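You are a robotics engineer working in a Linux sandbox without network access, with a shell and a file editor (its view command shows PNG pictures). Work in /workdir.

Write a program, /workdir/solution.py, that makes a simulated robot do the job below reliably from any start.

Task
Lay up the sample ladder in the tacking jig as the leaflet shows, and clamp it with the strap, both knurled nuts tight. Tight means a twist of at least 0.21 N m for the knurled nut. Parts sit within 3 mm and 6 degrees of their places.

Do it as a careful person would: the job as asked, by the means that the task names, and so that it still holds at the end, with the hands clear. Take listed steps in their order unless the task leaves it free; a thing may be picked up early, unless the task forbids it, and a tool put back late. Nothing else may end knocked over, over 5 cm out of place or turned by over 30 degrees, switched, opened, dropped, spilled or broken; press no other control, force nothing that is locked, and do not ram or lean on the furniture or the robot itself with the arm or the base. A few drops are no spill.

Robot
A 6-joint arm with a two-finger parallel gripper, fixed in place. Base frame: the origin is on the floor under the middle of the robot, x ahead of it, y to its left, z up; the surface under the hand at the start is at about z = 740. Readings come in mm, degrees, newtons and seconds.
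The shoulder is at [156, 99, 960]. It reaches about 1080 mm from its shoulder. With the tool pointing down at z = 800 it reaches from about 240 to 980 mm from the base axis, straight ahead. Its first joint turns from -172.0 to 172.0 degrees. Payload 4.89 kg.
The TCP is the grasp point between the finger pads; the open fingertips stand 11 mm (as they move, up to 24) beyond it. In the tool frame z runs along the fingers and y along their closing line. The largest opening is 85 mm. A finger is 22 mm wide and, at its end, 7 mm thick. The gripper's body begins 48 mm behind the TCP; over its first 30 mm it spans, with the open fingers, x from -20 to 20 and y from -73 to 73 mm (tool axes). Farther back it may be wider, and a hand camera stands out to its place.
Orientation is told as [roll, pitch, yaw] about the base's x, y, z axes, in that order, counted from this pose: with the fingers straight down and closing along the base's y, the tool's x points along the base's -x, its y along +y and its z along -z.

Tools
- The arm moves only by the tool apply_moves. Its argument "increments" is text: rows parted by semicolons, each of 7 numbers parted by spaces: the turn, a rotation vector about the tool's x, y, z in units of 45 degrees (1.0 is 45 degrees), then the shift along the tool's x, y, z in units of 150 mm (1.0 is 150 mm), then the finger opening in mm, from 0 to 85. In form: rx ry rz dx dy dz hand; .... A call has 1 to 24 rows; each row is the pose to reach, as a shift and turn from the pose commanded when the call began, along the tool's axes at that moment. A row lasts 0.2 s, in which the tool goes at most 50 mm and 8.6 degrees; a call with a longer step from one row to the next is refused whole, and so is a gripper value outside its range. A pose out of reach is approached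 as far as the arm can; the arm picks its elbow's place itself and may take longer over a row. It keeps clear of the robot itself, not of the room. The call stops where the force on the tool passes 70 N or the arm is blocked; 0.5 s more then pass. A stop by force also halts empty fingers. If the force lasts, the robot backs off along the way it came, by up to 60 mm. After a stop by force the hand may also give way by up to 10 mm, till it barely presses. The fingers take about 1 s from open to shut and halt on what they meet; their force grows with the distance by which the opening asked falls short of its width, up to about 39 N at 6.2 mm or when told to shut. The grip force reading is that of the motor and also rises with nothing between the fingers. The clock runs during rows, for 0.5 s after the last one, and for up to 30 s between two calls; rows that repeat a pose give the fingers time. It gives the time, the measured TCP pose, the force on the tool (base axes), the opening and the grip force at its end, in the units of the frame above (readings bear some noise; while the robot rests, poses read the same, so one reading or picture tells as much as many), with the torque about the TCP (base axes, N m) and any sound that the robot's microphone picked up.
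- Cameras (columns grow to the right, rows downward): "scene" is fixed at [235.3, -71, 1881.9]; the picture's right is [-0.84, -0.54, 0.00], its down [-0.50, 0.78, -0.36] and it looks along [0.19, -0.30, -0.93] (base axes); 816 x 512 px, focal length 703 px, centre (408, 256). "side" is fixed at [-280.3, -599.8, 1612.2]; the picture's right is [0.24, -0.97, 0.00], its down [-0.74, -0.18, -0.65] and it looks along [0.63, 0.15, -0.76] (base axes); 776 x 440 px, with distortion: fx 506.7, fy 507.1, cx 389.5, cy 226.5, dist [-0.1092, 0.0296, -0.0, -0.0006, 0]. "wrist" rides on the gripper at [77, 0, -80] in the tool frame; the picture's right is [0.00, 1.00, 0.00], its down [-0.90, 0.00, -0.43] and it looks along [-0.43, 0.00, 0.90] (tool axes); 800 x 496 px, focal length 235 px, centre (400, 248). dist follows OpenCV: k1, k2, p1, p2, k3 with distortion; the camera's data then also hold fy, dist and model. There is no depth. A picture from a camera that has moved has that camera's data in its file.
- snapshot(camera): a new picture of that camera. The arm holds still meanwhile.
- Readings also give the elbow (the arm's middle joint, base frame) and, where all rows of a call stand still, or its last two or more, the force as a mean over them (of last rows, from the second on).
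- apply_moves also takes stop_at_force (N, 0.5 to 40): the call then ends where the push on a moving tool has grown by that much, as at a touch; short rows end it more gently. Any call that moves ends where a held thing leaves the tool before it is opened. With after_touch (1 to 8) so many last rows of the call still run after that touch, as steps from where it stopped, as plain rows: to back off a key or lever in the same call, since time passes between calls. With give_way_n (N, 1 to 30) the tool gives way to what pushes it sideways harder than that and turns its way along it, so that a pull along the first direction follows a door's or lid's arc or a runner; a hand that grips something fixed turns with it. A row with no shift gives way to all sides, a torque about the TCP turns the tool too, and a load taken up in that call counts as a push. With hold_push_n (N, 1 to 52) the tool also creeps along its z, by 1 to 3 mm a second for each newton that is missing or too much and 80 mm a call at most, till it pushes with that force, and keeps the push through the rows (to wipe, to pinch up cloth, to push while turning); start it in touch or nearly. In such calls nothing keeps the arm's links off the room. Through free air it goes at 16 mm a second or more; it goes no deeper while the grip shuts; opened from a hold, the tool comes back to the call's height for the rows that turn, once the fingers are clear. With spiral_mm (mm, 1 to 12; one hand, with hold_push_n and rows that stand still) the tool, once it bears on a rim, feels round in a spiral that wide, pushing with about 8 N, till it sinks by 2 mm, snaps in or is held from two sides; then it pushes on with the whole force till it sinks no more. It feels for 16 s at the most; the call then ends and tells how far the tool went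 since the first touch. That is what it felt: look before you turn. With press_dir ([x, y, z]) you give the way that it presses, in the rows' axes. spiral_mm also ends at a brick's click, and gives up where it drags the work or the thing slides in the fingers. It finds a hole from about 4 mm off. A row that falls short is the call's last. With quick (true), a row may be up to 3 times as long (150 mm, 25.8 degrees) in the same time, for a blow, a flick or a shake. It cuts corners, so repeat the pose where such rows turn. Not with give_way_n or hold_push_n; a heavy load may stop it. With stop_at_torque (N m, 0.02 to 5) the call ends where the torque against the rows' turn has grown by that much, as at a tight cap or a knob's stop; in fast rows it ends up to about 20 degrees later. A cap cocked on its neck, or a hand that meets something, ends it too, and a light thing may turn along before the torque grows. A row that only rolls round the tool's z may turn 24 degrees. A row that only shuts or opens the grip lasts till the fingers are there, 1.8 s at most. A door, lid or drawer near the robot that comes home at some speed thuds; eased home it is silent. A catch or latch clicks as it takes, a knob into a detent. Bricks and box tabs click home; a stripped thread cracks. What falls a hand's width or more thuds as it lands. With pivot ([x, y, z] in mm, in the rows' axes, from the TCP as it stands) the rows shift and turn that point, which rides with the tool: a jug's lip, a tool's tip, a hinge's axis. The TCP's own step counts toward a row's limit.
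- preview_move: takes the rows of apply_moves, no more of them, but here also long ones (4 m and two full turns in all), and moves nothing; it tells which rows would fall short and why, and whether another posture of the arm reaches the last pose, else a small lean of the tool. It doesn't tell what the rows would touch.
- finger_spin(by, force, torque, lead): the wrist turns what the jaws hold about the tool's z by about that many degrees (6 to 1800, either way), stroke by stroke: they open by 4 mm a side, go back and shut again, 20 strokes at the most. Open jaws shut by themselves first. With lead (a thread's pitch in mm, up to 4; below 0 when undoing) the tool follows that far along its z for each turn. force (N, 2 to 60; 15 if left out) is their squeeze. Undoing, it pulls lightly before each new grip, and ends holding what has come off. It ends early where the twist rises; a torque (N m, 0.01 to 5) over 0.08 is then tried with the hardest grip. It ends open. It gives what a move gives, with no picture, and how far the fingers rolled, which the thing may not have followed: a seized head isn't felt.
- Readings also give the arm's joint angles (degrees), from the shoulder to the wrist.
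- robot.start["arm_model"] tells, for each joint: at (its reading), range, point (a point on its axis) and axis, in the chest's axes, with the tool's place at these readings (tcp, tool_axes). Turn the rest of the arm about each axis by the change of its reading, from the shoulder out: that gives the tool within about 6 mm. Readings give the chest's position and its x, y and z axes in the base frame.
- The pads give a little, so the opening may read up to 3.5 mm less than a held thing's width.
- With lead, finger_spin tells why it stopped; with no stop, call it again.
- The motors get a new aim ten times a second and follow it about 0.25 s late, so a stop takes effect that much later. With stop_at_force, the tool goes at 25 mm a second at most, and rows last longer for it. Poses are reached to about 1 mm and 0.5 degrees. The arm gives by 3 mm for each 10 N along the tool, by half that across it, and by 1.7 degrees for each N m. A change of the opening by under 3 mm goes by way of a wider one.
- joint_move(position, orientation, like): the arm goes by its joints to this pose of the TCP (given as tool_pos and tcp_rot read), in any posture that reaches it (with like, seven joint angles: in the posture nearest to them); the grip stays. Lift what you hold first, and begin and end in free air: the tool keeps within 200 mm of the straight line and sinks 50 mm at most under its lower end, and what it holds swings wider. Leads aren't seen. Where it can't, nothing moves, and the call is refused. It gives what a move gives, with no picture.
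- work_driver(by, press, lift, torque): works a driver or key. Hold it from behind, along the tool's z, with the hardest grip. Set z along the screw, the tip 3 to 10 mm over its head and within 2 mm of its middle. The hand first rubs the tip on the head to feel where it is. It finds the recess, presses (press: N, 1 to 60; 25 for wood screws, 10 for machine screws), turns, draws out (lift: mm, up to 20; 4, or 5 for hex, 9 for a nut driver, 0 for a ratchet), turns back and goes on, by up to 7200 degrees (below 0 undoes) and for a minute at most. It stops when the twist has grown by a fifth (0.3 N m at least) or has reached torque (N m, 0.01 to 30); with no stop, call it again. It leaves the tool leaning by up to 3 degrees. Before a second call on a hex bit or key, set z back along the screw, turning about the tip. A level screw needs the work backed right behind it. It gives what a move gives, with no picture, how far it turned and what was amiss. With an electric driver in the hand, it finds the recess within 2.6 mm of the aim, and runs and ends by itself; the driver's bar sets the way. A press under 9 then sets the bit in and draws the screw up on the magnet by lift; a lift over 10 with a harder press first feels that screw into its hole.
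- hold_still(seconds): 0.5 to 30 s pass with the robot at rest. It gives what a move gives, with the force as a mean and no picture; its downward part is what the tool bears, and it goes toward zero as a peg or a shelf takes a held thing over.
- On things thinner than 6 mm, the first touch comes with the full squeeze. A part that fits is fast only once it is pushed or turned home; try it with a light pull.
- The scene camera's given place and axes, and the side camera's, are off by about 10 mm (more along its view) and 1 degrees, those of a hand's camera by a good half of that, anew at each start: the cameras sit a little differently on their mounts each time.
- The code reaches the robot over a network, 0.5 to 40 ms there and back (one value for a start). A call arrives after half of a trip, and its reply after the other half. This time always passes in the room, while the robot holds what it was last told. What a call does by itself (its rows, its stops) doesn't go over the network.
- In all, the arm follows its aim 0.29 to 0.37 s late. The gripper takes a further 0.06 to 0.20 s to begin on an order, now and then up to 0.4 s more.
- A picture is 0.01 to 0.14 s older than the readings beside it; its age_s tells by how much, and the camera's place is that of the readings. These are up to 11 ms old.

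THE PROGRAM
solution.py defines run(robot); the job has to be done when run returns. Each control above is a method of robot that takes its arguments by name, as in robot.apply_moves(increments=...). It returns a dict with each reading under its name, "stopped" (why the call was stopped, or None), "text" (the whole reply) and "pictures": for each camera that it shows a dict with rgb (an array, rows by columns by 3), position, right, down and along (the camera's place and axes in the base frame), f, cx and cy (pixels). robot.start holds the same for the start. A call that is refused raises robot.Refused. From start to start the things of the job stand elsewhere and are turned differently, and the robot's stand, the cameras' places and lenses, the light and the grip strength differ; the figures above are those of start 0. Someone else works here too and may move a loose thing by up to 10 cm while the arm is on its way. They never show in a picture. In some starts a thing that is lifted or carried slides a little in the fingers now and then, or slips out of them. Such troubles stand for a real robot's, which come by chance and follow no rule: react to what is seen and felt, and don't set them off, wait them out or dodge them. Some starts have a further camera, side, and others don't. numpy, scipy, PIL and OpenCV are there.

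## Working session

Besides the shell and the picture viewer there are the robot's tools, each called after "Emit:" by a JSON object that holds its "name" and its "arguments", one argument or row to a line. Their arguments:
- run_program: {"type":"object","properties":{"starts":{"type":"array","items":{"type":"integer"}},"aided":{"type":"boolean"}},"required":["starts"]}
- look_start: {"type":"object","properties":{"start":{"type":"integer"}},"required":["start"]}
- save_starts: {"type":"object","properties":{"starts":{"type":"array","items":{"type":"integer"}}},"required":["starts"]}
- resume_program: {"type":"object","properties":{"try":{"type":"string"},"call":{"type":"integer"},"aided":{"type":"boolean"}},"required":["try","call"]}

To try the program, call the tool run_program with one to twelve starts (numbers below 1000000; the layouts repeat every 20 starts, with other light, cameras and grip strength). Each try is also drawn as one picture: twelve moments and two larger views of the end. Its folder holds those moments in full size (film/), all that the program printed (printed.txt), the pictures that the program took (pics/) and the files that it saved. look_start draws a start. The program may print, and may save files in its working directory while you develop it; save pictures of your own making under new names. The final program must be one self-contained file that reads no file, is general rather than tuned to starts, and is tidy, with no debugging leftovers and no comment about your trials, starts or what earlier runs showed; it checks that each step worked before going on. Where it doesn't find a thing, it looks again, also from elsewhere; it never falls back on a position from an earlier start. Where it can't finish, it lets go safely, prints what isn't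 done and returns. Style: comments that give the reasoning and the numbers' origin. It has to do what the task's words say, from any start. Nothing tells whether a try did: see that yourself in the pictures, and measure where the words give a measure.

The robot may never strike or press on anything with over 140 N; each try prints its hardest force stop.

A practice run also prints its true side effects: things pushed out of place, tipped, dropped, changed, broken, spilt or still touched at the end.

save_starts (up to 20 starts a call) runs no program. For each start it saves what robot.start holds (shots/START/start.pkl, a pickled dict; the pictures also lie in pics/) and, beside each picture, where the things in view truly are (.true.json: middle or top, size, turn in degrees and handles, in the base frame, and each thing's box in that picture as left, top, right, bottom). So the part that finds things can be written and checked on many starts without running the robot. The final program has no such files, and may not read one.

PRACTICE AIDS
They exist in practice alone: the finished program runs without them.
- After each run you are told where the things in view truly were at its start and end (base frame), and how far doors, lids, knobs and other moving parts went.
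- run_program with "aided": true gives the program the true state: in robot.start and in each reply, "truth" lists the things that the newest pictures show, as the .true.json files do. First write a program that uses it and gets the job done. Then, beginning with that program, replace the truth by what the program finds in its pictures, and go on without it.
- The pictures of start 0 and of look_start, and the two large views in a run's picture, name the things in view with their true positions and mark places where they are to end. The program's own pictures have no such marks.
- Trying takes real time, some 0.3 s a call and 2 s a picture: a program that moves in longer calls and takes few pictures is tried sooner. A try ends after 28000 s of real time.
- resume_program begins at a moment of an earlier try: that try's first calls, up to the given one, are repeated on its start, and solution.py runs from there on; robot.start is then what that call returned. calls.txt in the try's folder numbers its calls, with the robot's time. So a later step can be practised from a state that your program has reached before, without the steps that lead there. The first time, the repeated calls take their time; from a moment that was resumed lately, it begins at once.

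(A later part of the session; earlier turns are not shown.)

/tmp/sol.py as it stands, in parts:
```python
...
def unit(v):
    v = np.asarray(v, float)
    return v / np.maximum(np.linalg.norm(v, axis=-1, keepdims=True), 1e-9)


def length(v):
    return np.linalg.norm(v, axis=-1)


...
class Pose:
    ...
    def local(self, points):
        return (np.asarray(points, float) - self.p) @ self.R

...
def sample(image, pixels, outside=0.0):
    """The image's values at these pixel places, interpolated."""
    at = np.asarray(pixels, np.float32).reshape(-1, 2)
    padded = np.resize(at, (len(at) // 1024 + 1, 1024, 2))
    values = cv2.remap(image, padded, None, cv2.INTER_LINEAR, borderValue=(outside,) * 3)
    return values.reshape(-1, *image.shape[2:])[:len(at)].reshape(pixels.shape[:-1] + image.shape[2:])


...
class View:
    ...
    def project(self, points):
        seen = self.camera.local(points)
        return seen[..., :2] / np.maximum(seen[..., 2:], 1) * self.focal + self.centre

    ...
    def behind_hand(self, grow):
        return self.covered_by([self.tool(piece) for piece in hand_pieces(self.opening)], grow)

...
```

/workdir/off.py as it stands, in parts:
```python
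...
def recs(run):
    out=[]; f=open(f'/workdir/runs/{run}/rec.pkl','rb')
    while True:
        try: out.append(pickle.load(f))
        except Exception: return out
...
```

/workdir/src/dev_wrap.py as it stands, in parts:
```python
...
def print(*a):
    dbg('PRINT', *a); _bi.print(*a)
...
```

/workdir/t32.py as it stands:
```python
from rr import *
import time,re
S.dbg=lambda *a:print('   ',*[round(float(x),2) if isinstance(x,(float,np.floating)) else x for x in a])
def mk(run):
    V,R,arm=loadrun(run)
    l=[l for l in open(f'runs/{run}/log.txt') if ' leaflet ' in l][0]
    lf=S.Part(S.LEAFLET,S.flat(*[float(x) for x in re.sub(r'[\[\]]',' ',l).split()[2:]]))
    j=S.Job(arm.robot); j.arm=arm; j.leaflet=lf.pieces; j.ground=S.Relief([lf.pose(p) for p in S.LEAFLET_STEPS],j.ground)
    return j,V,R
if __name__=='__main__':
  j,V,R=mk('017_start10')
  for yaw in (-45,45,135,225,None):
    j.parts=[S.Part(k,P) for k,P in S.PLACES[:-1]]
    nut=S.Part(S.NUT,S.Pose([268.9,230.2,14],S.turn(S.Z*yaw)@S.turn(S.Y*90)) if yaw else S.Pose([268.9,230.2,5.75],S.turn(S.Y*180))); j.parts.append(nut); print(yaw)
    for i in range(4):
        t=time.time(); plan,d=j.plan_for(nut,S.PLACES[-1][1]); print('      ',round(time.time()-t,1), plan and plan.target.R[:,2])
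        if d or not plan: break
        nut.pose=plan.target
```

Emit:
{"name": "run_program", "arguments": {
  "starts": [13,15,16,2],
  "aided": true
}}

```text
start 13: the program ran to its end; ended at 1433 s after 752 calls; force stops 0; side effects: none; picture: runs/019_start13/film.png
truly, at the start (base frame, mm): thick curved bar middle [698.0, -125.0, 759.0], turned 135.0 degrees; thin curved bar middle [794.0, -119.0, 764.0], turned -45.0 degrees; long end bar middle [243.0, -479.0, 764.0], turned -135.0 degrees; short cross bar middle [197.0, -437.0, 764.0], turned -135.0 degrees; short cross bar middle [216.0, -461.0, 764.0], turned -135.0 degrees; short cross bar middle [264.0, -501.0, 764.0], turned -135.0 degrees; short cross bar middle [284.0, -525.0, 764.0], turned -135.0 degrees; short cross bar middle [326.0, -571.0, 764.0], turned -135.0 degrees; short cross bar middle [352.0, -588.0, 764.0], turned -135.0 degrees; long end bar middle [306.0, -547.0, 764.0], turned -135.0 degrees; stop pin middle [619.0, -730.0, 763.0], turned 121.0 degrees; stop pin middle [91.0, -520.0, 763.0], turned 132.0 degrees; stop pin middle [506.0, -750.0, 763.0], turned 63.0 degrees; stop pin middle [210.0, -685.0, 763.0], turned 81.0 degrees; hold-down strap middle [869.0, -43.0, 763.0], turned -45.0 degrees; clamp washer middle [441.0, -579.0, 759.0], turned -135.0 degrees
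truly, at the end (base frame, mm): thick curved bar middle [594.0, -340.0, 771.0], turned -135.0 degrees; thin curved bar middle [525.0, -270.0, 772.0], turned -135.0 degrees; long end bar middle [449.0, -410.0, 782.0], turned -54.0 degrees; short cross bar middle [484.0, -383.0, 782.0], turned -52.0 degrees; short cross bar middle [517.0, -354.0, 782.0], turned 132.0 degrees; short cross bar middle [549.0, -325.0, 782.0], turned 134.0 degrees; short cross bar middle [609.0, -263.0, 782.0], turned -41.0 degrees; short cross bar middle [580.0, -295.0, 782.0], turned 136.0 degrees; short cross bar middle [638.0, -230.0, 782.0], turned -39.0 degrees; long end bar middle [664.0, -194.0, 782.0], turned -36.0 degrees; stop pin middle [644.0, -136.0, 776.0], turned 121.0 degrees; stop pin middle [391.0, -390.0, 776.0], turned 132.0 degrees; stop pin middle [726.0, -193.0, 776.0], turned 62.0 degrees; stop pin middle [448.0, -472.0, 776.0], turned 80.0 degrees; hold-down strap middle [554.0, -301.0, 790.0], turned -135.0 degrees; clamp washer middle [692.0, -163.0, 797.0], turned -135.0 degrees
The ladder is laid up and clamped.

start 15: the program ran to its end; ended at 1341 s after 651 calls; force stops 0; side effects: none; picture: runs/019_start15/film.png
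truly, at the start (base frame, mm): thick curved bar middle [829.0, -83.0, 765.0], turned -45.0 degrees; thin curved bar middle [825.0, -169.0, 764.0], turned 128.0 degrees; long end bar middle [243.0, -479.0, 764.0], turned -135.0 degrees; short cross bar middle [197.0, -437.0, 764.0], turned -135.0 degrees; short cross bar middle [217.0, -461.0, 764.0], turned -135.0 degrees; short cross bar middle [265.0, -500.0, 764.0], turned -135.0 degrees; short cross bar middle [284.0, -525.0, 764.0], turned -135.0 degrees; short cross bar middle [326.0, -571.0, 764.0], turned -135.0 degrees; short cross bar middle [352.0, -588.0, 764.0], turned -135.0 degrees; long end bar middle [306.0, -546.0, 764.0], turned -135.0 degrees; stop pin middle [481.0, -703.0, 763.0], turned 69.0 degrees; stop pin middle [529.0, -554.0, 763.0], turned 55.0 degrees; stop pin middle [197.0, -695.0, 763.0], turned -8.0 degrees; stop pin middle [484.0, -753.0, 763.0], turned -93.0 degrees; hold-down strap middle [869.0, -43.0, 763.0], turned -45.0 degrees; clamp washer middle [441.0, -579.0, 759.0], turned -135.0 degrees
truly, at the end (base frame, mm): thick curved bar middle [594.0, -340.0, 771.0], turned -135.0 degrees; thin curved bar middle [525.0, -269.0, 772.0], turned -135.0 degrees; long end bar middle [449.0, -408.0, 782.0], turned 126.0 degrees; short cross bar middle [484.0, -382.0, 782.0], turned 129.0 degrees; short cross bar middle [518.0, -356.0, 782.0], turned 132.0 degrees; short cross bar middle [550.0, -325.0, 782.0], turned 134.0 degrees; short cross bar middle [610.0, -263.0, 782.0], turned 139.0 degrees; short cross bar middle [581.0, -294.0, 782.0], turned 136.0 degrees; short cross bar middle [638.0, -229.0, 782.0], turned -39.0 degrees; long end bar middle [665.0, -194.0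, 782.0], turned 144.0 degrees; stop pin middle [727.0, -193.0, 776.0], turned 70.0 degrees; stop pin middle [644.0, -136.0, 776.0], turned 56.0 degrees; stop pin middle [391.0, -390.0, 776.0], turned -7.0 degrees; stop pin middle [448.0, -471.0, 776.0], turned -93.0 degrees; hold-down strap middle [555.0, -300.0, 790.0], turned 45.0 degrees; clamp washer middle [694.0, -162.0, 797.0], turned -135.0 degrees
The ladder is laid up and clamped.

start 16: the program ran to its end; ended at 1420 s after 718 calls; force stops 0; side effects: none; picture: runs/019_start16/film.png
truly, at the start (base frame, mm): thick curved bar middle [688.0, -153.0, 765.0], turned -45.0 degrees; thin curved bar middle [621.0, -198.0, 758.0], turned -59.0 degrees; long end bar middle [101.0, -549.0, 764.0], turned -135.0 degrees; short cross bar middle [55.0, -508.0, 764.0], turned -135.0 degrees; short cross bar middle [81.0, -526.0, 764.0], turned -135.0 degrees; short cross bar middle [123.0, -571.0, 764.0], turned -135.0 degrees; short cross bar middle [143.0, -595.0, 764.0], turned -135.0 degrees; short cross bar middle [185.0, -641.0, 764.0], turned -135.0 degrees; short cross bar middle [211.0, -659.0, 764.0], turned -135.0 degrees; long end bar middle [165.0, -617.0, 764.0], turned -135.0 degrees; stop pin middle [-39.0, -629.0, 763.0], turned -32.0 degrees; stop pin middle [377.0, -758.0, 763.0], turned -99.0 degrees; stop pin middle [127.0, -759.0, 763.0], turned 102.0 degrees; stop pin middle [450.0, -597.0, 763.0], turned 150.0 degrees; hold-down strap middle [728.0, -114.0, 763.0], turned -45.0 degrees; clamp washer middle [299.0, -650.0, 759.0], turned -135.0 degrees
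truly, at the end (base frame, mm): thick curved bar middle [453.0, -411.0, 771.0], turned -135.0 degrees; thin curved bar middle [383.0, -341.0, 772.0], turned -135.0 degrees; long end bar middle [308.0, -482.0, 782.0], turned -54.0 degrees; short cross bar middle [342.0, -454.0, 782.0], turned 129.0 degrees; short cross bar middle [375.0, -426.0, 782.0], turned 131.0 degrees; short cross bar middle [409.0, -396.0, 782.0], turned -46.0 degrees; short cross bar middle [468.0, -333.0, 782.0], turned -41.0 degrees; short cross bar middle [439.0, -366.0, 782.0], turned -44.0 degrees; short cross bar middle [497.0, -299.0, 782.0], turned -39.0 degrees; long end bar middle [522.0, -265.0, 782.0], turned -36.0 degrees; stop pin middle [306.0, -543.0, 776.0], turned -33.0 degrees; stop pin middle [585.0, -264.0, 776.0], turned -99.0 degrees; stop pin middle [249.0, -460.0, 776.0], turned 102.0 degrees; stop pin middle [503.0, -207.0, 776.0], turned 151.0 degrees; hold-down strap middle [413.0, -372.0, 790.0], turned 45.0 degrees; clamp washer middle [551.0, -233.0, 797.0], turned -135.0 degrees
The ladder is laid up and clamped.

start 2: the program ran to its end; ended at 1407 s after 692 calls; force stops 0; side effects: none; picture: runs/019_start2/film.png
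truly, at the start (base frame, mm): thick curved bar middle [723.0, -189.0, 765.0], turned -45.0 degrees; thin curved bar middle [594.0, -236.0, 761.0], turned -29.0 degrees; long end bar middle [137.0, -585.0, 764.0], turned -135.0 degrees; short cross bar middle [91.0, -543.0, 764.0], turned -135.0 degrees; short cross bar middle [111.0, -567.0, 764.0], turned -135.0 degrees; short cross bar middle [159.0, -607.0, 764.0], turned -135.0 degrees; short cross bar middle [178.0, -631.0, 764.0], turned -135.0 degrees; short cross bar middle [220.0, -677.0, 764.0], turned -135.0 degrees; short cross bar middle [246.0, -694.0, 764.0], turned -135.0 degrees; long end bar middle [200.0, -653.0, 764.0], turned -135.0 degrees; stop pin middle [237.0, -931.0, 763.0], turned 175.0 degrees; stop pin middle [346.0, -854.0, 763.0], turned 135.0 degrees; stop pin middle [433.0, -883.0, 763.0], turned 57.0 degrees; stop pin middle [399.0, -803.0, 763.0], turned 17.0 degrees; hold-down strap middle [763.0, -149.0, 763.0], turned -45.0 degrees; clamp washer middle [335.0, -685.0, 759.0], turned -135.0 degrees
truly, at the end (base frame, mm): thick curved bar middle [489.0, -446.0, 771.0], turned -135.0 degrees; thin curved bar middle [417.0, -377.0, 772.0], turned -135.0 degrees; long end bar middle [343.0, -516.0, 782.0], turned 126.0 degrees; short cross bar middle [377.0, -489.0, 782.0], turned -51.0 degrees; short cross bar middle [412.0, -461.0, 782.0], turned 131.0 degrees; short cross bar middle [444.0, -432.0, 782.0], turned 134.0 degrees; short cross bar middle [504.0, -369.0, 782.0], turned 139.0 degrees; short cross bar middle [474.0, -402.0, 782.0], turned 136.0 degrees; short cross bar middle [532.0, -334.0, 782.0], turned 141.0 degrees; long end bar middle [558.0, -301.0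, 782.0], turned 144.0 degrees; stop pin middle [342.0, -578.0, 776.0], turned 175.0 degrees; stop pin middle [285.0, -496.0, 776.0], turned 136.0 degrees; stop pin middle [620.0, -299.0, 776.0], turned 57.0 degrees; stop pin middle [538.0, -242.0, 776.0], turned 18.0 degrees; hold-down strap middle [449.0, -407.0, 790.0], turned 45.0 degrees; clamp washer middle [587.0, -269.0, 797.0], turned -135.0 degrees
Setback with a short cross bar: stopped in row 12: the held thing left the tool; the commanded pose is now the measured one
The ladder is laid up and clamped.
```

```bash
cd /workdir && python3 ev.py 019_start13 019_start15 019_start16 019_start2; ls *.png /tmp/*leaf* 2>/dev/null; ls runs | head -12
```

```text
019_start13 cal [ 0.1 -0.1] along 4:0.7 5:-0.1 6:0.9 7:-0.1 8:0.2 9:-0.5 10:-0.8 11:0.2 12:-0.5 13:0.3 14:1.4 | max across 1.1 z 1.0 all 1.7 752 real 662.55 cpu 50.52 MB 355
019_start15 cal [-0.1  0.1] along 4:0.7 5:-0.8 6:0.2 7:0.6 8:0.2 9:0.2 10:1.4 11:-0.6 12:0.4 13:-1.3 14:-0.1 | max across 0.7 z 1.0 all 1.4 651 real 620.21 cpu 46.56 MB 355
019_start16 cal [0.1 0.1] along 4:0.6 5:0.6 6:0.1 7:-0.3 8:0.7 9:0.7 10:-0.2 11:0.1 12:-0.7 13:1.6 14:1.3 | max across 1.1 z 1.0 all 1.9 718 real 644.12 cpu 58.63 MB 381
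019_start2 cal [-0.   0.2] along 4:-0.1 5:2.0 6:-0.4 7:0.6 8:0.8 9:0.9 10:0.6 11:-0.4 12:0.2 13:0.3 14:0.6 | max across 1.3 z 1.0 all 2.0 692 real 650.13 cpu 48.81 MB 374
002_start0
003_start0
003_start4
003_start6
004_start0
005_start23
005_start26
006_start1
006_start12
006_start16
006_start17
006_start18
```

```bash
cd /workdir && ls /tmp/*.png | head -60; ls; ls runs/002_start0/pics | head -60 | tr '\n' ' '
```

```text
/tmp/a.png
/tmp/m.png
__pycache__
ba.py
bak
cal003.pkl
dev.py
e1.py
e2.py
e3.py
e4.py
e5.py
ed.py
ev.py
lib0.py
lib1.py
mk.sh
mkx.py
mont.py
off.py
p1.py
p2.py
pics
rr.py
runs
shots
solution.py
src
start0
t1.py
t10.py
t11.py
t12.py
t13.py
t14.py
t15.py
t16.py
t17.py
t2.py
t20.py
t21.py
t22.py
t23.py
t24.py
t25.py
t26.py
t27.py
t28.py
t29.py
t3.py
t30.py
t31.py
t32.py
t4.py
t5.py
t6.py
t7.py
t8.py
t9.py
tri0.py
truthlist.py
x1.py
x10.py
x2.py
x3.py
000_scene.json 000_scene.png 000_side.json 000_side.png 000_wrist.json 000_wrist.png 002_wrist.json 002_wrist.png 003_wrist.json 003_wrist.png 005_wrist.json 005_wrist.png 008_wrist.json 008_wrist.png 010_wrist.json 010_wrist.png 012_wrist.json 012_wrist.png 015_wrist.json 015_wrist.png 017_wrist.json 017_wrist.png 020_wrist.json 020_wrist.png 027_wrist.json 027_wrist.png 029_wrist.json 029_wrist.png 031_wrist.json 031_wrist.png 033_wrist.json 033_wrist.png 036_wrist.json 036_wrist.png 038_wrist.json 038_wrist.png 040_wrist.json 040_wrist.png 043_wrist.json 043_wrist.png 045_wrist.json 045_wrist.png 
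```

```bash
cd /workdir && ls -la pics | head -60
```

```text
total 30520
drwxr-xr-x 2 agent agent    4096 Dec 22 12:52 .
drwxr-xr-x 9 agent agent    4096 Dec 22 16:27 ..
-rw-r--r-- 1 agent agent 1017873 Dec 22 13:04 a.png
-rw-r--r-- 1 agent agent 1935293 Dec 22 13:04 b.png
-rw-r--r-- 1 agent agent 2039466 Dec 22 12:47 m_scene_0.png
-rw-r--r-- 1 agent agent 1955514 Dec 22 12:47 m_scene_12.png
-rw-r--r-- 1 agent agent 2073622 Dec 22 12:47 m_scene_16.png
-rw-r--r-- 1 agent agent 2109293 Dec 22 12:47 m_scene_4.png
-rw-r--r-- 1 agent agent 2069952 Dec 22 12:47 m_scene_8.png
-rw-r--r-- 1 agent agent 1648040 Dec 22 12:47 m_side_0.png
-rw-r--r-- 1 agent agent 1690965 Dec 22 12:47 m_side_12.png
-rw-r--r-- 1 agent agent 1666990 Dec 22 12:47 m_side_16.png
-rw-r--r-- 1 agent agent 1712529 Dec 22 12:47 m_side_4.png
-rw-r--r-- 1 agent agent 1665143 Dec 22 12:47 m_side_8.png
-rw-r--r-- 1 agent agent 1949275 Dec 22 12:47 m_wrist_0.png
-rw-r--r-- 1 agent agent 1924406 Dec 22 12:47 m_wrist_12.png
-rw-r--r-- 1 agent agent 1872355 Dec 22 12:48 m_wrist_16.png
-rw-r--r-- 1 agent agent 2035384 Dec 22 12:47 m_wrist_4.png
-rw-r--r-- 1 agent agent 1847737 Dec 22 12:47 m_wrist_8.png
```

```bash
cd /workdir && cat > t33.py <<'E'
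from t32 import *
out=[]
for run in ('019_start13','019_start2'):
    j,V,R=mk(run); P=j.leaflet[0]
    o=P[2]; ex=(P[3]-P[0]); ey=P[0]-P[2]
    u,w=np.meshgrid(np.linspace(0,1,1000),np.linspace(0,1,710)); pts=o+u[...,None]*ex+w[...,None]*ey
    best=np.zeros(u.shape); img=np.zeros(u.shape+(3,),np.uint8)
    for v in V.values():
        small=pts[::10,::10]; px=v.project(small)
        res=np.minimum(S.length(v.project(small+S.unit(ex))-px),S.length(v.project(small+S.unit(ey))-px))*(S.sample(np.float32(v.behind_hand(25)),px,1)==0)*(v.camera.local(small)[...,2]>20)
        res=cv2.resize(res,u.shape[::-1],interpolation=cv2.INTER_NEAREST); m=res>best*1.15
        if m.any(): img[m]=S.sample(v.rgb,v.project(pts))[m]; best[m]=res[m]
    out.append(img)
cv2.imwrite('/tmp/a.png',np.vstack(out)[...,::-1])
E
python3 t33.py
```

```text
(no output)
```

View /tmp/a.png

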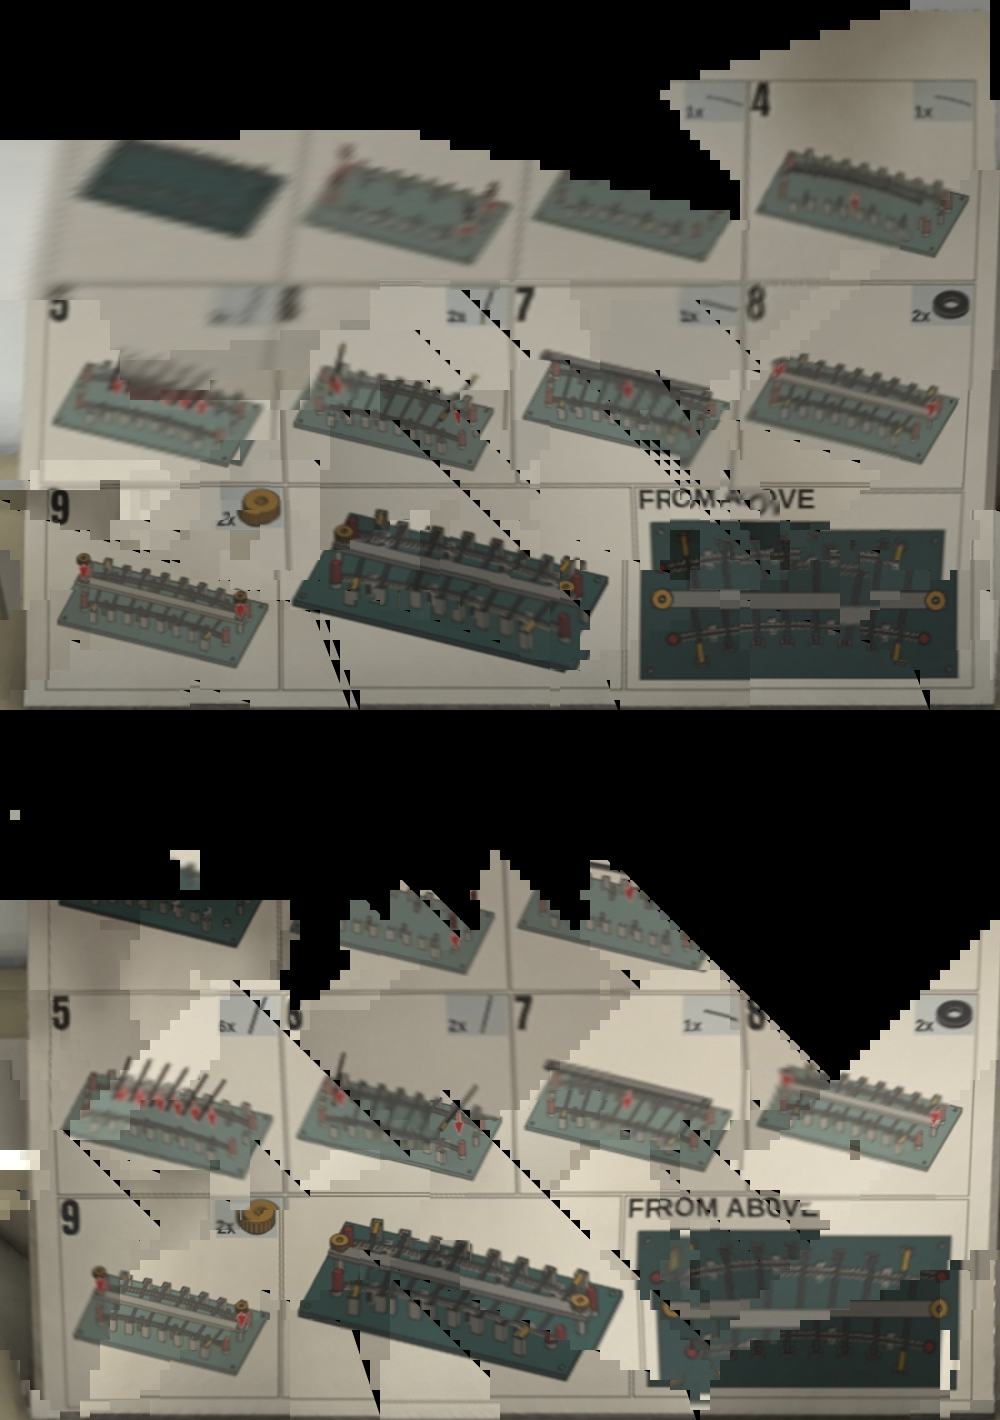

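Emit:
{"name": "run_program", "arguments": {
  "starts": [4,11,34,40],
  "aided": true
}}

```text
start 4: the program ran to its end; ended at 1267 s after 654 calls; force stops 0; side effects: none; picture: runs/020_start4/film.png
truly, at the start (base frame, mm): thick curved bar middle [794.0, -189.0, 765.0], turned -45.0 degrees; thin curved bar middle [758.0, -224.0, 764.0], turned -45.0 degrees; long end bar middle [207.0, -585.0, 764.0], turned -135.0 degrees; short cross bar middle [161.0, -543.0, 764.0], turned -135.0 degrees; short cross bar middle [181.0, -567.0, 764.0], turned -135.0 degrees; short cross bar middle [229.0, -607.0, 764.0], turned -135.0 degrees; short cross bar middle [249.0, -631.0, 764.0], turned -135.0 degrees; short cross bar middle [291.0, -677.0, 764.0], turned -135.0 degrees; short cross bar middle [317.0, -694.0, 764.0], turned -135.0 degrees; long end bar middle [271.0, -653.0, 764.0], turned -135.0 degrees; stop pin middle [578.0, -604.0, 763.0], turned -9.0 degrees; stop pin middle [635.0, -498.0, 763.0], turned -94.0 degrees; stop pin middle [350.0, -756.0, 771.0], turned -15.0 degrees; stop pin middle [401.0, -781.0, 771.0], turned -130.0 degrees; hold-down strap middle [834.0, -149.0, 763.0], turned -45.0 degrees; clamp washer middle [405.0, -685.0, 759.0], turned -135.0 degrees
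truly, at the end (base frame, mm): thick curved bar middle [560.0, -446.0, 771.0], turned -135.0 degrees; thin curved bar middle [489.0, -376.0, 772.0], turned -135.0 degrees; long end bar middle [413.0, -516.0, 782.0], turned -54.0 degrees; short cross bar middle [448.0, -489.0, 782.0], turned -51.0 degrees; short cross bar middle [482.0, -461.0, 782.0], turned 131.0 degrees; short cross bar middle [514.0, -432.0, 782.0], turned 134.0 degrees; short cross bar middle [574.0, -369.0, 782.0], turned -41.0 degrees; short cross bar middle [545.0, -400.0, 782.0], turned -44.0 degrees; short cross bar middle [603.0, -336.0, 782.0], turned 141.0 degrees; long end bar middle [628.0, -301.0, 782.0], turned 144.0 degrees; stop pin middle [691.0, -299.0, 776.0], turned -10.0 degrees; stop pin middle [609.0, -242.0, 776.0], turned -94.0 degrees; stop pin middle [356.0, -495.0, 776.0], turned -15.0 degrees; stop pin middle [413.0, -578.0, 776.0], turned -130.0 degrees; hold-down strap middle [520.0, -407.0, 790.0], turned 45.0 degrees; clamp washer middle [658.0, -268.0, 797.0], turned -119.0 degrees
The ladder is laid up and clamped.

start 11: the program ran to its end; ended at 1383 s after 679 calls; force stops 0; side effects: none; picture: runs/020_start11/film.png
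truly, at the start (base frame, mm): thick curved bar middle [900.0, -83.0, 765.0], turned -45.0 degrees; thin curved bar middle [864.0, -118.0, 764.0], turned -45.0 degrees; long end bar middle [314.0, -479.0, 764.0], turned -136.0 degrees; short cross bar middle [267.0, -437.0, 764.0], turned -135.0 degrees; short cross bar middle [287.0, -461.0, 764.0], turned -135.0 degrees; short cross bar middle [335.0, -500.0, 764.0], turned -135.0 degrees; short cross bar middle [340.0, -541.0, 764.0], turned -135.0 degrees; short cross bar middle [396.0, -570.0, 764.0], turned -135.0 degrees; short cross bar middle [423.0, -588.0, 764.0], turned -135.0 degrees; long end bar middle [377.0, -546.0, 764.0], turned -135.0 degrees; stop pin middle [513.0, -812.0, 763.0], turned 57.0 degrees; stop pin middle [596.0, -538.0, 763.0], turned -49.0 degrees; stop pin middle [634.0, -737.0, 763.0], turned 39.0 degrees; stop pin middle [651.0, -535.0, 763.0], turned -122.0 degrees; hold-down strap middle [940.0, -43.0, 763.0], turned -45.0 degrees; clamp washer middle [511.0, -579.0, 759.0], turned -135.0 degrees
truly, at the end (base frame, mm): thick curved bar middle [664.0, -341.0, 771.0], turned -135.0 degrees; thin curved bar middle [595.0, -270.0, 772.0], turned -135.0 degrees; long end bar middle [520.0, -410.0, 782.0], turned 126.0 degrees; short cross bar middle [554.0, -382.0, 782.0], turned 129.0 degrees; short cross bar middle [588.0, -354.0, 782.0], turned 131.0 degrees; short cross bar middle [651.0, -295.0, 782.0], turned 136.0 degrees; short cross bar middle [621.0, -325.0, 782.0], turned -46.0 degrees; short cross bar middle [681.0, -262.0, 782.0], turned 139.0 degrees; short cross bar middle [708.0, -229.0, 782.0], turned 141.0 degrees; long end bar middle [735.0, -194.0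, 782.0], turned 144.0 degrees; stop pin middle [518.0, -472.0, 776.0], turned 57.0 degrees; stop pin middle [797.0, -193.0, 776.0], turned -49.0 degrees; stop pin middle [462.0, -389.0, 776.0], turned 38.0 degrees; stop pin middle [715.0, -136.0, 776.0], turned -121.0 degrees; hold-down strap middle [626.0, -301.0, 790.0], turned 45.0 degrees; clamp washer middle [764.0, -163.0, 797.0], turned -135.0 degrees
Setback with a stop pin: stopped in row 9: the held thing left the tool; the commanded pose is now the measured one
Setback with a knurled nut: it has moved
The ladder is laid up and clamped.

start 34: the program ran to its end; ended at 1402 s after 653 calls; force stops 0; side effects: none; picture: runs/020_start34/film.png
truly, at the start (base frame, mm): thick curved bar middle [865.0, -118.0, 765.0], turned -45.0 degrees; thin curved bar middle [829.0, -154.0, 764.0], turned -45.0 degrees; long end bar middle [278.0, -514.0, 764.0], turned -135.0 degrees; short cross bar middle [232.0, -472.0, 764.0], turned -135.0 degrees; short cross bar middle [238.0, -508.0, 764.0], turned -135.0 degrees; short cross bar middle [300.0, -536.0, 764.0], turned -135.0 degrees; short cross bar middle [320.0, -560.0, 764.0], turned -135.0 degrees; short cross bar middle [361.0, -606.0, 764.0], turned -135.0 degrees; short cross bar middle [387.0, -624.0, 764.0], turned -135.0 degrees; long end bar middle [342.0, -582.0, 764.0], turned -135.0 degrees; stop pin middle [347.0, -342.0, 763.0], turned -3.0 degrees; stop pin middle [560.0, -855.0, 763.0], turned 140.0 degrees; stop pin middle [574.0, -702.0, 763.0], turned 136.0 degrees; stop pin middle [152.0, -613.0, 763.0], turned 24.0 degrees; hold-down strap middle [904.0, -78.0, 763.0], turned -45.0 degrees; clamp washer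 middle [476.0, -614.0, 759.0], turned -135.0 degrees
truly, at the end (base frame, mm): thick curved bar middle [630.0, -375.0, 771.0], turned -135.0 degrees; thin curved bar middle [559.0, -305.0, 772.0], turned -135.0 degrees; long end bar middle [485.0, -445.0, 782.0], turned -54.0 degrees; short cross bar middle [553.0, -390.0, 782.0], turned 131.0 degrees; short cross bar middle [520.0, -418.0, 782.0], turned 129.0 degrees; short cross bar middle [584.0, -361.0, 782.0], turned 134.0 degrees; short cross bar middle [645.0, -298.0, 782.0], turned -41.0 degrees; short cross bar middle [615.0, -330.0, 782.0], turned 136.0 degrees; short cross bar middle [674.0, -265.0, 782.0], turned 141.0 degrees; long end bar middle [699.0, -230.0, 782.0], turned -36.0 degrees; stop pin middle [680.0, -171.0, 776.0], turned -4.0 degrees; stop pin middle [483.0, -507.0, 776.0], turned -145.0 degrees; stop pin middle [762.0, -228.0, 776.0], turned 136.0 degrees; stop pin middle [426.0, -425.0, 776.0], turned 25.0 degrees; hold-down strap middle [590.0, -336.0, 790.0], turned -135.0 degrees; clamp washer middle [728.0, -198.0, 797.0], turned -135.0 degrees
The ladder is laid up and clamped.

start 40: the program ran to its end; ended at 1578 s after 855 calls; force stops 0; side effects: none; picture: runs/020_start40/film.png
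truly, at the start (base frame, mm): thick curved bar middle [758.0, -154.0, 765.0], turned -45.0 degrees; thin curved bar middle [723.0, -189.0, 764.0], turned -45.0 degrees; long end bar middle [172.0, -549.0, 764.0], turned -135.0 degrees; short cross bar middle [126.0, -508.0, 764.0], turned -135.0 degrees; short cross bar middle [146.0, -532.0, 764.0], turned -135.0 degrees; short cross bar middle [194.0, -571.0, 764.0], turned -135.0 degrees; short cross bar middle [214.0, -595.0, 764.0], turned -135.0 degrees; short cross bar middle [255.0, -641.0, 764.0], turned -135.0 degrees; short cross bar middle [281.0, -659.0, 764.0], turned -135.0 degrees; long end bar middle [235.0, -617.0, 764.0], turned -135.0 degrees; stop pin middle [263.0, -815.0, 763.0], turned -82.0 degrees; stop pin middle [576.0, -567.0, 763.0], turned -11.0 degrees; stop pin middle [513.0, -567.0, 763.0], turned 21.0 degrees; stop pin middle [119.0, -669.0, 763.0], turned 140.0 degrees; hold-down strap middle [798.0, -114.0, 763.0], turned -45.0 degrees; clamp washer middle [370.0, -650.0, 759.0], turned -135.0 degrees
truly, at the end (base frame, mm): thick curved bar middle [523.0, -411.0, 771.0], turned -135.0 degrees; thin curved bar middle [454.0, -340.0, 772.0], turned -135.0 degrees; long end bar middle [379.0, -480.0, 782.0], turned -54.0 degrees; short cross bar middle [412.0, -454.0, 782.0], turned 129.0 degrees; short cross bar middle [447.0, -426.0, 782.0], turned 131.0 degrees; short cross bar middle [480.0, -397.0, 782.0], turned 134.0 degrees; short cross bar middle [539.0, -334.0, 782.0], turned 139.0 degrees; short cross bar middle [509.0, -366.0, 782.0], turned 136.0 degrees; short cross bar middle [566.0, -300.0, 782.0], turned 141.0 degrees; long end bar middle [594.0, -266.0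, 782.0], turned 144.0 degrees; stop pin middle [377.0, -543.0, 776.0], turned -81.0 degrees; stop pin middle [573.0, -207.0, 776.0], turned -11.0 degrees; stop pin middle [656.0, -264.0, 776.0], turned 21.0 degrees; stop pin middle [320.0, -460.0, 776.0], turned 141.0 degrees; hold-down strap middle [485.0, -371.0, 791.0], turned 45.0 degrees; clamp washer middle [623.0, -234.0, 798.0], turned -134.0 degrees
The ladder is laid up and clamped.
```

Emit:
{"name": "run_program", "arguments": {
  "starts": [41,43,46,48],
  "aided": true
}}

```text
start 41: the program ran to its end; ended at 1340 s after 655 calls; force stops 0; side effects: none; picture: runs/021_start41/film.png
truly, at the start (base frame, mm): thick curved bar middle [900.0, -83.0, 765.0], turned -45.0 degrees; thin curved bar middle [925.0, 46.0, 746.0], turned 137.0 degrees; long end bar middle [313.0, -479.0, 764.0], turned -135.0 degrees; short cross bar middle [264.0, -440.0, 764.0], turned -134.0 degrees; short cross bar middle [296.0, -454.0, 764.0], turned -135.0 degrees; short cross bar middle [335.0, -500.0, 764.0], turned -135.0 degrees; short cross bar middle [355.0, -525.0, 764.0], turned -135.0 degrees; short cross bar middle [397.0, -570.0, 764.0], turned -135.0 degrees; short cross bar middle [423.0, -588.0, 764.0], turned -135.0 degrees; long end bar middle [377.0, -546.0, 764.0], turned -135.0 degrees; stop pin middle [609.0, -514.0, 763.0], turned 167.0 degrees; stop pin middle [423.0, -672.0, 771.0], turned -45.0 degrees; stop pin middle [637.0, -817.0, 763.0], turned 99.0 degrees; stop pin middle [570.0, -756.0, 763.0], turned -172.0 degrees; hold-down strap middle [940.0, -43.0, 763.0], turned -45.0 degrees; clamp washer middle [511.0, -579.0, 759.0], turned -135.0 degrees
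truly, at the end (base frame, mm): thick curved bar middle [666.0, -340.0, 771.0], turned -135.0 degrees; thin curved bar middle [595.0, -269.0, 772.0], turned -135.0 degrees; long end bar middle [520.0, -410.0, 782.0], turned 126.0 degrees; short cross bar middle [555.0, -382.0, 782.0], turned -51.0 degrees; short cross bar middle [588.0, -355.0, 782.0], turned 131.0 degrees; short cross bar middle [620.0, -326.0, 782.0], turned -46.0 degrees; short cross bar middle [680.0, -262.0, 782.0], turned 139.0 degrees; short cross bar middle [652.0, -294.0, 782.0], turned -44.0 degrees; short cross bar middle [709.0, -228.0, 782.0], turned 141.0 degrees; long end bar middle [736.0, -194.0, 782.0], turned 144.0 degrees; stop pin middle [715.0, -136.0, 776.0], turned 168.0 degrees; stop pin middle [797.0, -193.0, 776.0], turned -45.0 degrees; stop pin middle [519.0, -472.0, 776.0], turned 174.0 degrees; stop pin middle [462.0, -389.0, 776.0], turned -171.0 degrees; hold-down strap middle [627.0, -300.0, 790.0], turned 45.0 degrees; knurled nut middle [488.0, -438.0, 807.0], turned -160.0 degrees
The ladder is laid up and clamped.

start 43: the program ran to its end; ended at 1453 s after 715 calls; force stops 0; side effects: none; picture: runs/021_start43/film.png
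truly, at the start (base frame, mm): thick curved bar middle [758.0, -154.0, 765.0], turned -45.0 degrees; thin curved bar middle [497.0, -371.0, 758.0], turned 45.0 degrees; long end bar middle [172.0, -549.0, 764.0], turned -135.0 degrees; short cross bar middle [126.0, -508.0, 764.0], turned -135.0 degrees; short cross bar middle [146.0, -532.0, 764.0], turned -135.0 degrees; short cross bar middle [194.0, -571.0, 764.0], turned -135.0 degrees; short cross bar middle [214.0, -595.0, 764.0], turned -135.0 degrees; short cross bar middle [255.0, -641.0, 764.0], turned -135.0 degrees; short cross bar middle [281.0, -659.0, 764.0], turned -135.0 degrees; long end bar middle [235.0, -617.0, 764.0], turned -135.0 degrees; stop pin middle [187.0, -776.0, 763.0], turned 3.0 degrees; stop pin middle [289.0, -518.0, 753.0], turned -78.0 degrees; stop pin middle [233.0, -815.0, 763.0], turned -129.0 degrees; stop pin middle [514.0, -599.0, 763.0], turned -138.0 degrees; hold-down strap middle [798.0, -114.0, 763.0], turned -45.0 degrees; clamp washer middle [370.0, -650.0, 759.0], turned -135.0 degrees
truly, at the end (base frame, mm): thick curved bar middle [524.0, -410.0, 771.0], turned -135.0 degrees; thin curved bar middle [453.0, -341.0, 772.0], turned -135.0 degrees; long end bar middle [378.0, -481.0, 782.0], turned 126.0 degrees; short cross bar middle [413.0, -454.0, 782.0], turned 129.0 degrees; short cross bar middle [447.0, -426.0, 782.0], turned 131.0 degrees; short cross bar middle [478.0, -397.0, 782.0], turned 134.0 degrees; short cross bar middle [538.0, -334.0, 782.0], turned 139.0 degrees; short cross bar middle [509.0, -366.0, 782.0], turned 136.0 degrees; short cross bar middle [566.0, -300.0, 782.0], turned 141.0 degrees; long end bar middle [594.0, -266.0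, 782.0], turned 144.0 degrees; stop pin middle [320.0, -460.0, 776.0], turned 4.0 degrees; stop pin middle [656.0, -264.0, 776.0], turned -22.0 degrees; stop pin middle [377.0, -543.0, 776.0], turned -124.0 degrees; stop pin middle [573.0, -207.0, 776.0], turned -138.0 degrees; hold-down strap middle [484.0, -371.0, 790.0], turned 45.0 degrees; clamp washer middle [622.0, -234.0, 797.0], turned -134.0 degrees
Setback with a short cross bar: stopped in row 8: the held thing left the tool; the commanded pose is now the measured one
The ladder is laid up and clamped.

start 46: the program ran to its end; ended at 1423 s after 738 calls; force stops 0; side effects: none; picture: runs/021_start46/film.png
truly, at the start (base frame, mm): thick curved bar middle [758.0, -83.0, 765.0], turned -45.0 degrees; thin curved bar middle [656.0, -121.0, 746.0], turned 132.0 degrees; long end bar middle [172.0, -479.0, 764.0], turned -135.0 degrees; short cross bar middle [126.0, -437.0, 764.0], turned -135.0 degrees; short cross bar middle [153.0, -455.0, 764.0], turned -135.0 degrees; short cross bar middle [194.0, -501.0, 764.0], turned -135.0 degrees; short cross bar middle [214.0, -525.0, 764.0], turned -135.0 degrees; short cross bar middle [255.0, -571.0, 764.0], turned -135.0 degrees; short cross bar middle [282.0, -588.0, 764.0], turned -135.0 degrees; long end bar middle [236.0, -546.0, 764.0], turned -135.0 degrees; stop pin middle [589.0, -438.0, 763.0], turned 116.0 degrees; stop pin middle [256.0, -321.0, 763.0], turned -57.0 degrees; stop pin middle [416.0, -601.0, 771.0], turned 86.0 degrees; stop pin middle [455.0, -712.0, 748.0], turned -61.0 degrees; hold-down strap middle [798.0, -43.0, 763.0], turned -45.0 degrees; clamp washer middle [370.0, -579.0, 759.0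], turned -135.0 degrees
truly, at the end (base frame, mm): thick curved bar middle [525.0, -340.0, 771.0], turned -135.0 degrees; thin curved bar middle [454.0, -269.0, 772.0], turned -135.0 degrees; long end bar middle [378.0, -409.0, 782.0], turned 127.0 degrees; short cross bar middle [412.0, -383.0, 782.0], turned 129.0 degrees; short cross bar middle [447.0, -356.0, 782.0], turned -49.0 degrees; short cross bar middle [480.0, -325.0, 782.0], turned 134.0 degrees; short cross bar middle [539.0, -263.0, 782.0], turned 139.0 degrees; short cross bar middle [509.0, -295.0, 782.0], turned 136.0 degrees; short cross bar middle [567.0, -229.0, 782.0], turned 141.0 degrees; long end bar middle [593.0, -194.0, 782.0], turned 144.0 degrees; stop pin middle [573.0, -136.0, 776.0], turned 116.0 degrees; stop pin middle [656.0, -193.0, 776.0], turned 157.0 degrees; stop pin middle [320.0, -389.0, 776.0], turned 86.0 degrees; stop pin middle [377.0, -472.0, 776.0], turned 44.0 degrees; hold-down strap middle [485.0, -300.0, 790.0], turned 45.0 degrees; clamp washer middle [622.0, -162.0, 797.0], turned -151.0 degrees
Setback with a stop pin: stopped in row 1: the held thing left the tool; the commanded pose is now the measured one
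The ladder is laid up and clamped.

start 48: the program ran to its end; ended at 1373 s after 667 calls; force stops 0; side effects: none; picture: runs/021_start48/film.png
truly, at the start (base frame, mm): thick curved bar middle [794.0, -189.0, 765.0], turned -45.0 degrees; thin curved bar middle [594.0, -228.0, 754.0], turned -4.0 degrees; long end bar middle [207.0, -585.0, 764.0], turned -135.0 degrees; short cross bar middle [161.0, -543.0, 764.0], turned -135.0 degrees; short cross bar middle [181.0, -567.0, 764.0], turned -135.0 degrees; short cross bar middle [229.0, -607.0, 764.0], turned -135.0 degrees; short cross bar middle [249.0, -631.0, 764.0], turned -135.0 degrees; short cross bar middle [291.0, -677.0, 764.0], turned -135.0 degrees; short cross bar middle [317.0, -694.0, 764.0], turned -135.0 degrees; long end bar middle [271.0, -653.0, 764.0], turned -135.0 degrees; stop pin middle [517.0, -627.0, 763.0], turned 38.0 degrees; stop pin middle [392.0, -878.0, 763.0], turned -57.0 degrees; stop pin middle [425.0, -907.0, 763.0], turned 31.0 degrees; stop pin middle [313.0, -897.0, 763.0], turned -87.0 degrees; hold-down strap middle [834.0, -149.0, 763.0], turned -45.0 degrees; clamp washer middle [405.0, -685.0, 759.0], turned -135.0 degrees
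truly, at the end (base frame, mm): thick curved bar middle [560.0, -446.0, 771.0], turned -135.0 degrees; thin curved bar middle [490.0, -375.0, 772.0], turned -135.0 degrees; long end bar middle [414.0, -515.0, 782.0], turned 126.0 degrees; short cross bar middle [448.0, -489.0, 782.0], turned -51.0 degrees; short cross bar middle [482.0, -461.0, 782.0], turned 131.0 degrees; short cross bar middle [515.0, -432.0, 782.0], turned -46.0 degrees; short cross bar middle [575.0, -368.0, 782.0], turned 139.0 degrees; short cross bar middle [545.0, -401.0, 782.0], turned 136.0 degrees; short cross bar middle [601.0, -335.0, 782.0], turned -39.0 degrees; long end bar middle [628.0, -301.0, 782.0], turned 144.0 degrees; stop pin middle [609.0, -242.0, 776.0], turned 38.0 degrees; stop pin middle [691.0, -299.0, 776.0], turned -57.0 degrees; stop pin middle [412.0, -578.0, 776.0], turned 37.0 degrees; stop pin middle [355.0, -496.0, 776.0], turned -87.0 degrees; hold-down strap middle [520.0, -407.0, 791.0], turned -135.0 degrees; clamp washer middle [657.0, -268.0, 798.0], turned -135.0 degrees
The ladder is laid up and clamped.
```

```bash
cd /workdir && python3 ev.py $(cd runs; ls -d 020* 021*) | cut -c1-170; grep -E " (nut -?195|spun|twist)" runs/020_start40/log.txt | sed "s/; the commanded pose is now the measured one//; s/'lead': 1.25, 'torque': 0.33, //" | cut -c1-150
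```

```text
020_start11 cal [-0.3 -0.1] along 4:1.9 5:0.4 6:-0.3 7:0.2 8:0.4 9:0.4 10:-0.6 11:-1.0 12:-0.2 13:0.5 14:0.4 | max across 0.7 z 1.0 all 1.9 679 real 780.81 cpu 55.85 MB 3
020_start34 cal [0.2 0.1] along 4:-0.1 5:0.7 6:1.1 7:0.1 8:-0.3 9:-0.3 10:0.1 11:0.3 12:-0.4 13:0.4 14:0.7 | max across 0.9 z 1.0 all 1.2 653 real 783.28 cpu 58.0 MB 354
020_start4 cal [0.2 0.1] along 4:-0.4 5:0.4 6:1.1 7:0.1 8:-0.3 9:0.4 10:0.2 11:-0.2 12:-0.4 13:-0.1 14:0.4 | max across 1.2 z 1.0 all 1.3 654 real 740.49 cpu 56.77 MB 354
020_start40 cal [ 0.6 -0.1] along 4:1.1 5:-0.4 6:-0.6 7:0.6 8:0.1 9:1.6 10:0.7 11:-0.4 12:0.9 13:0.2 14:-0.4 | max across 1.3 z 0.0 all 1.6 855 real 863.69 cpu 64.75 MB 3
021_start41 cal [-0.  -0.1] along 4:-0.3 5:-0.3 6:-0.2 7:-0.6 8:0.4 9:0.4 10:0.2 11:-0.4 12:0.6 13:0.5 14:-1.0 | max across 1.0 z 1.0 all 1.6 655 real 586.43 cpu 51.97 MB
021_start43 cal [ 0.4 -0.2] along 4:-0.4 5:1.1 6:-0.6 7:-0.1 8:0.1 9:0.2 10:0.7 11:0.3 12:0.9 13:0.4 14:0.4 | max across 1.5 z 1.0 all 1.5 715 real 634.26 cpu 59.06 MB 38
021_start46 cal [ 0.  -0.1] along 4:-0.6 5:-0.6 6:-0.0 7:0.4 8:-0.1 9:0.6 10:1.2 11:-0.6 12:-0.7 13:-0.6 14:-0.6 | max across 1.3 z 1.0 all 1.4 738 real 642.64 cpu 81.86 
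021_start48 cal [0.1 0.1] along 4:-0.4 5:-1.1 6:-1.1 7:0.2 8:0.4 9:1.1 10:0.2 11:-0.2 12:-0.4 13:-0.3 14:0.4 | max across 1.2 z 0.0 all 1.5 667 real 597.55 cpu 58.7 MB 37
727 spun {'by': 720, 'lead': 1.25, 'torque': 0.33} 720.0 None [-195.5    0.3   92.7] 44.5
754 spun {'by': 720, 'lead': 1.25, 'torque': 0.33} 720.0 None [194.6   0.6  88.7] 44.0
764 nut 195.0 5.94 1.0
767 spun {'by': 1481, 'force': 30} 1080.0 None [194.5   0.5  91.5] 45.1
771 nut -195.0 5.26 0.97
774 spun {'by': 1285, 'force': 30} 1040.0 None [-195.3    0.4   90.4] 44.3
777 nut 195.0 2.26 1.0
780 spun {'by': 420, 'force': 30} 420.0 None [194.5   0.1  89.1] 45.1
783 nut -195.0 1.54 0.95
786 spun {'by': 212, 'force': 30} 212.0 None [-195.     0.5   90. ] 44.6
790 twist None 30.1
794 nut 195.0 1.08 1.0
799 spun {'by': 180, 'force': 30} 0.0 the twist at the wrist rose to the torque asked for [194.6   0.2  89.2] 45.0
803 twist stopped in row 2: the torque grew by the amount asked 29.1
807 nut -195.0 1.92 0.97
810 spun {'by': 323, 'force': 30} 141.0 the twist at the wrist rose to the torque asked for [-195.1   -0.3   89. ] 45.5
814 twist stopped in row 2: the torque grew by the amount asked 29.3
818 nut 195.0 1.31 1.0
821 spun {'by': 180, 'force': 30} 8.0 the twist at the wrist rose to the torque asked for [195.    1.   90.3] 45.4
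825 twist stopped in row 2: the torque grew by the amount asked 29.3
829 nut -195.0 0.84 1.0
834 spun {'by': 180, 'force': 30} 16.0 the twist at the wrist rose to the torque asked for [-195.5   -0.9   90.5] 45.1
838 twist stopped in row 2: the torque grew by the amount asked 29.3
```

```bash
cd /workdir && grep -E "calibrated|====" runs/020_start40/log.txt | cut -c1-110; python3 - <<'E'
from rr import *
import collections
for r in ('020_start40','020_start4'):
    R=recs(r); print(collections.Counter((n,len(k.get('increments','').split(';'))==1) for n,k,_ in R))
E
```

```text
7 calibrated 17.95 [ 484.2 -367.2  740.1] -135.7 [ 77.   0. -80.]
23 calibrated 0.2 [ 483.9 -371.2  740.2] -135.03 [ 74.2  -3.  -80.1]
56 ==== place 0 stop pin attempt 1 t 67.6
80 ==== place 1 stop pin attempt 1 t 132.1
105 ==== place 2 stop pin attempt 1 t 165.2
131 ==== place 3 stop pin attempt 1 t 208.1
155 ==== place 4 thick curved bar attempt 1 t 240.2
185 ==== place 5 thin curved bar attempt 1 t 283.7
216 ==== place 5 thin curved bar attempt 2 t 329.0
248 ==== place 5 thin curved bar attempt 3 t 374.2
280 ==== place 6 short cross bar attempt 1 t 421.3
312 ==== place 7 short cross bar attempt 1 t 472.6
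335 ==== place 8 short cross bar attempt 1 t 508.5
358 ==== place 9 short cross bar attempt 1 t 540.5
387 ==== place 10 short cross bar attempt 1 t 585.9
409 ==== place 11 short cross bar attempt 1 t 616.5
431 ==== place 12 long end bar attempt 1 t 650.2
455 ==== place 13 long end bar attempt 1 t 688.6
491 ==== place 10 short cross bar attempt 1 t 735.2
522 ==== place 10 short cross bar attempt 2 t 778.2
556 ==== place 10 short cross bar attempt 3 t 823.1
588 ==== place 10 short cross bar attempt 4 t 866.2
618 ==== place 14 strap attempt 1 t 907.0
658 ==== place 15 washer attempt 1 t 963.1
683 ==== place 16 washer attempt 1 t 999.6
709 ==== place 17 knurled nut attempt 1 t 1040.2
734 ==== place 18 knurled nut attempt 1 t 1127.5
Counter({('apply_moves', False): 413, ('apply_moves', True): 220, ('snapshot', True): 202, ('finger_spin', True): 10, ('hold_still', True): 10, ('start', True): 1})
Counter({('apply_moves', False): 312, ('snapshot', True): 169, ('apply_moves', True): 151, ('hold_still', True): 12, ('finger_spin', True): 10, ('start', True): 1})
```

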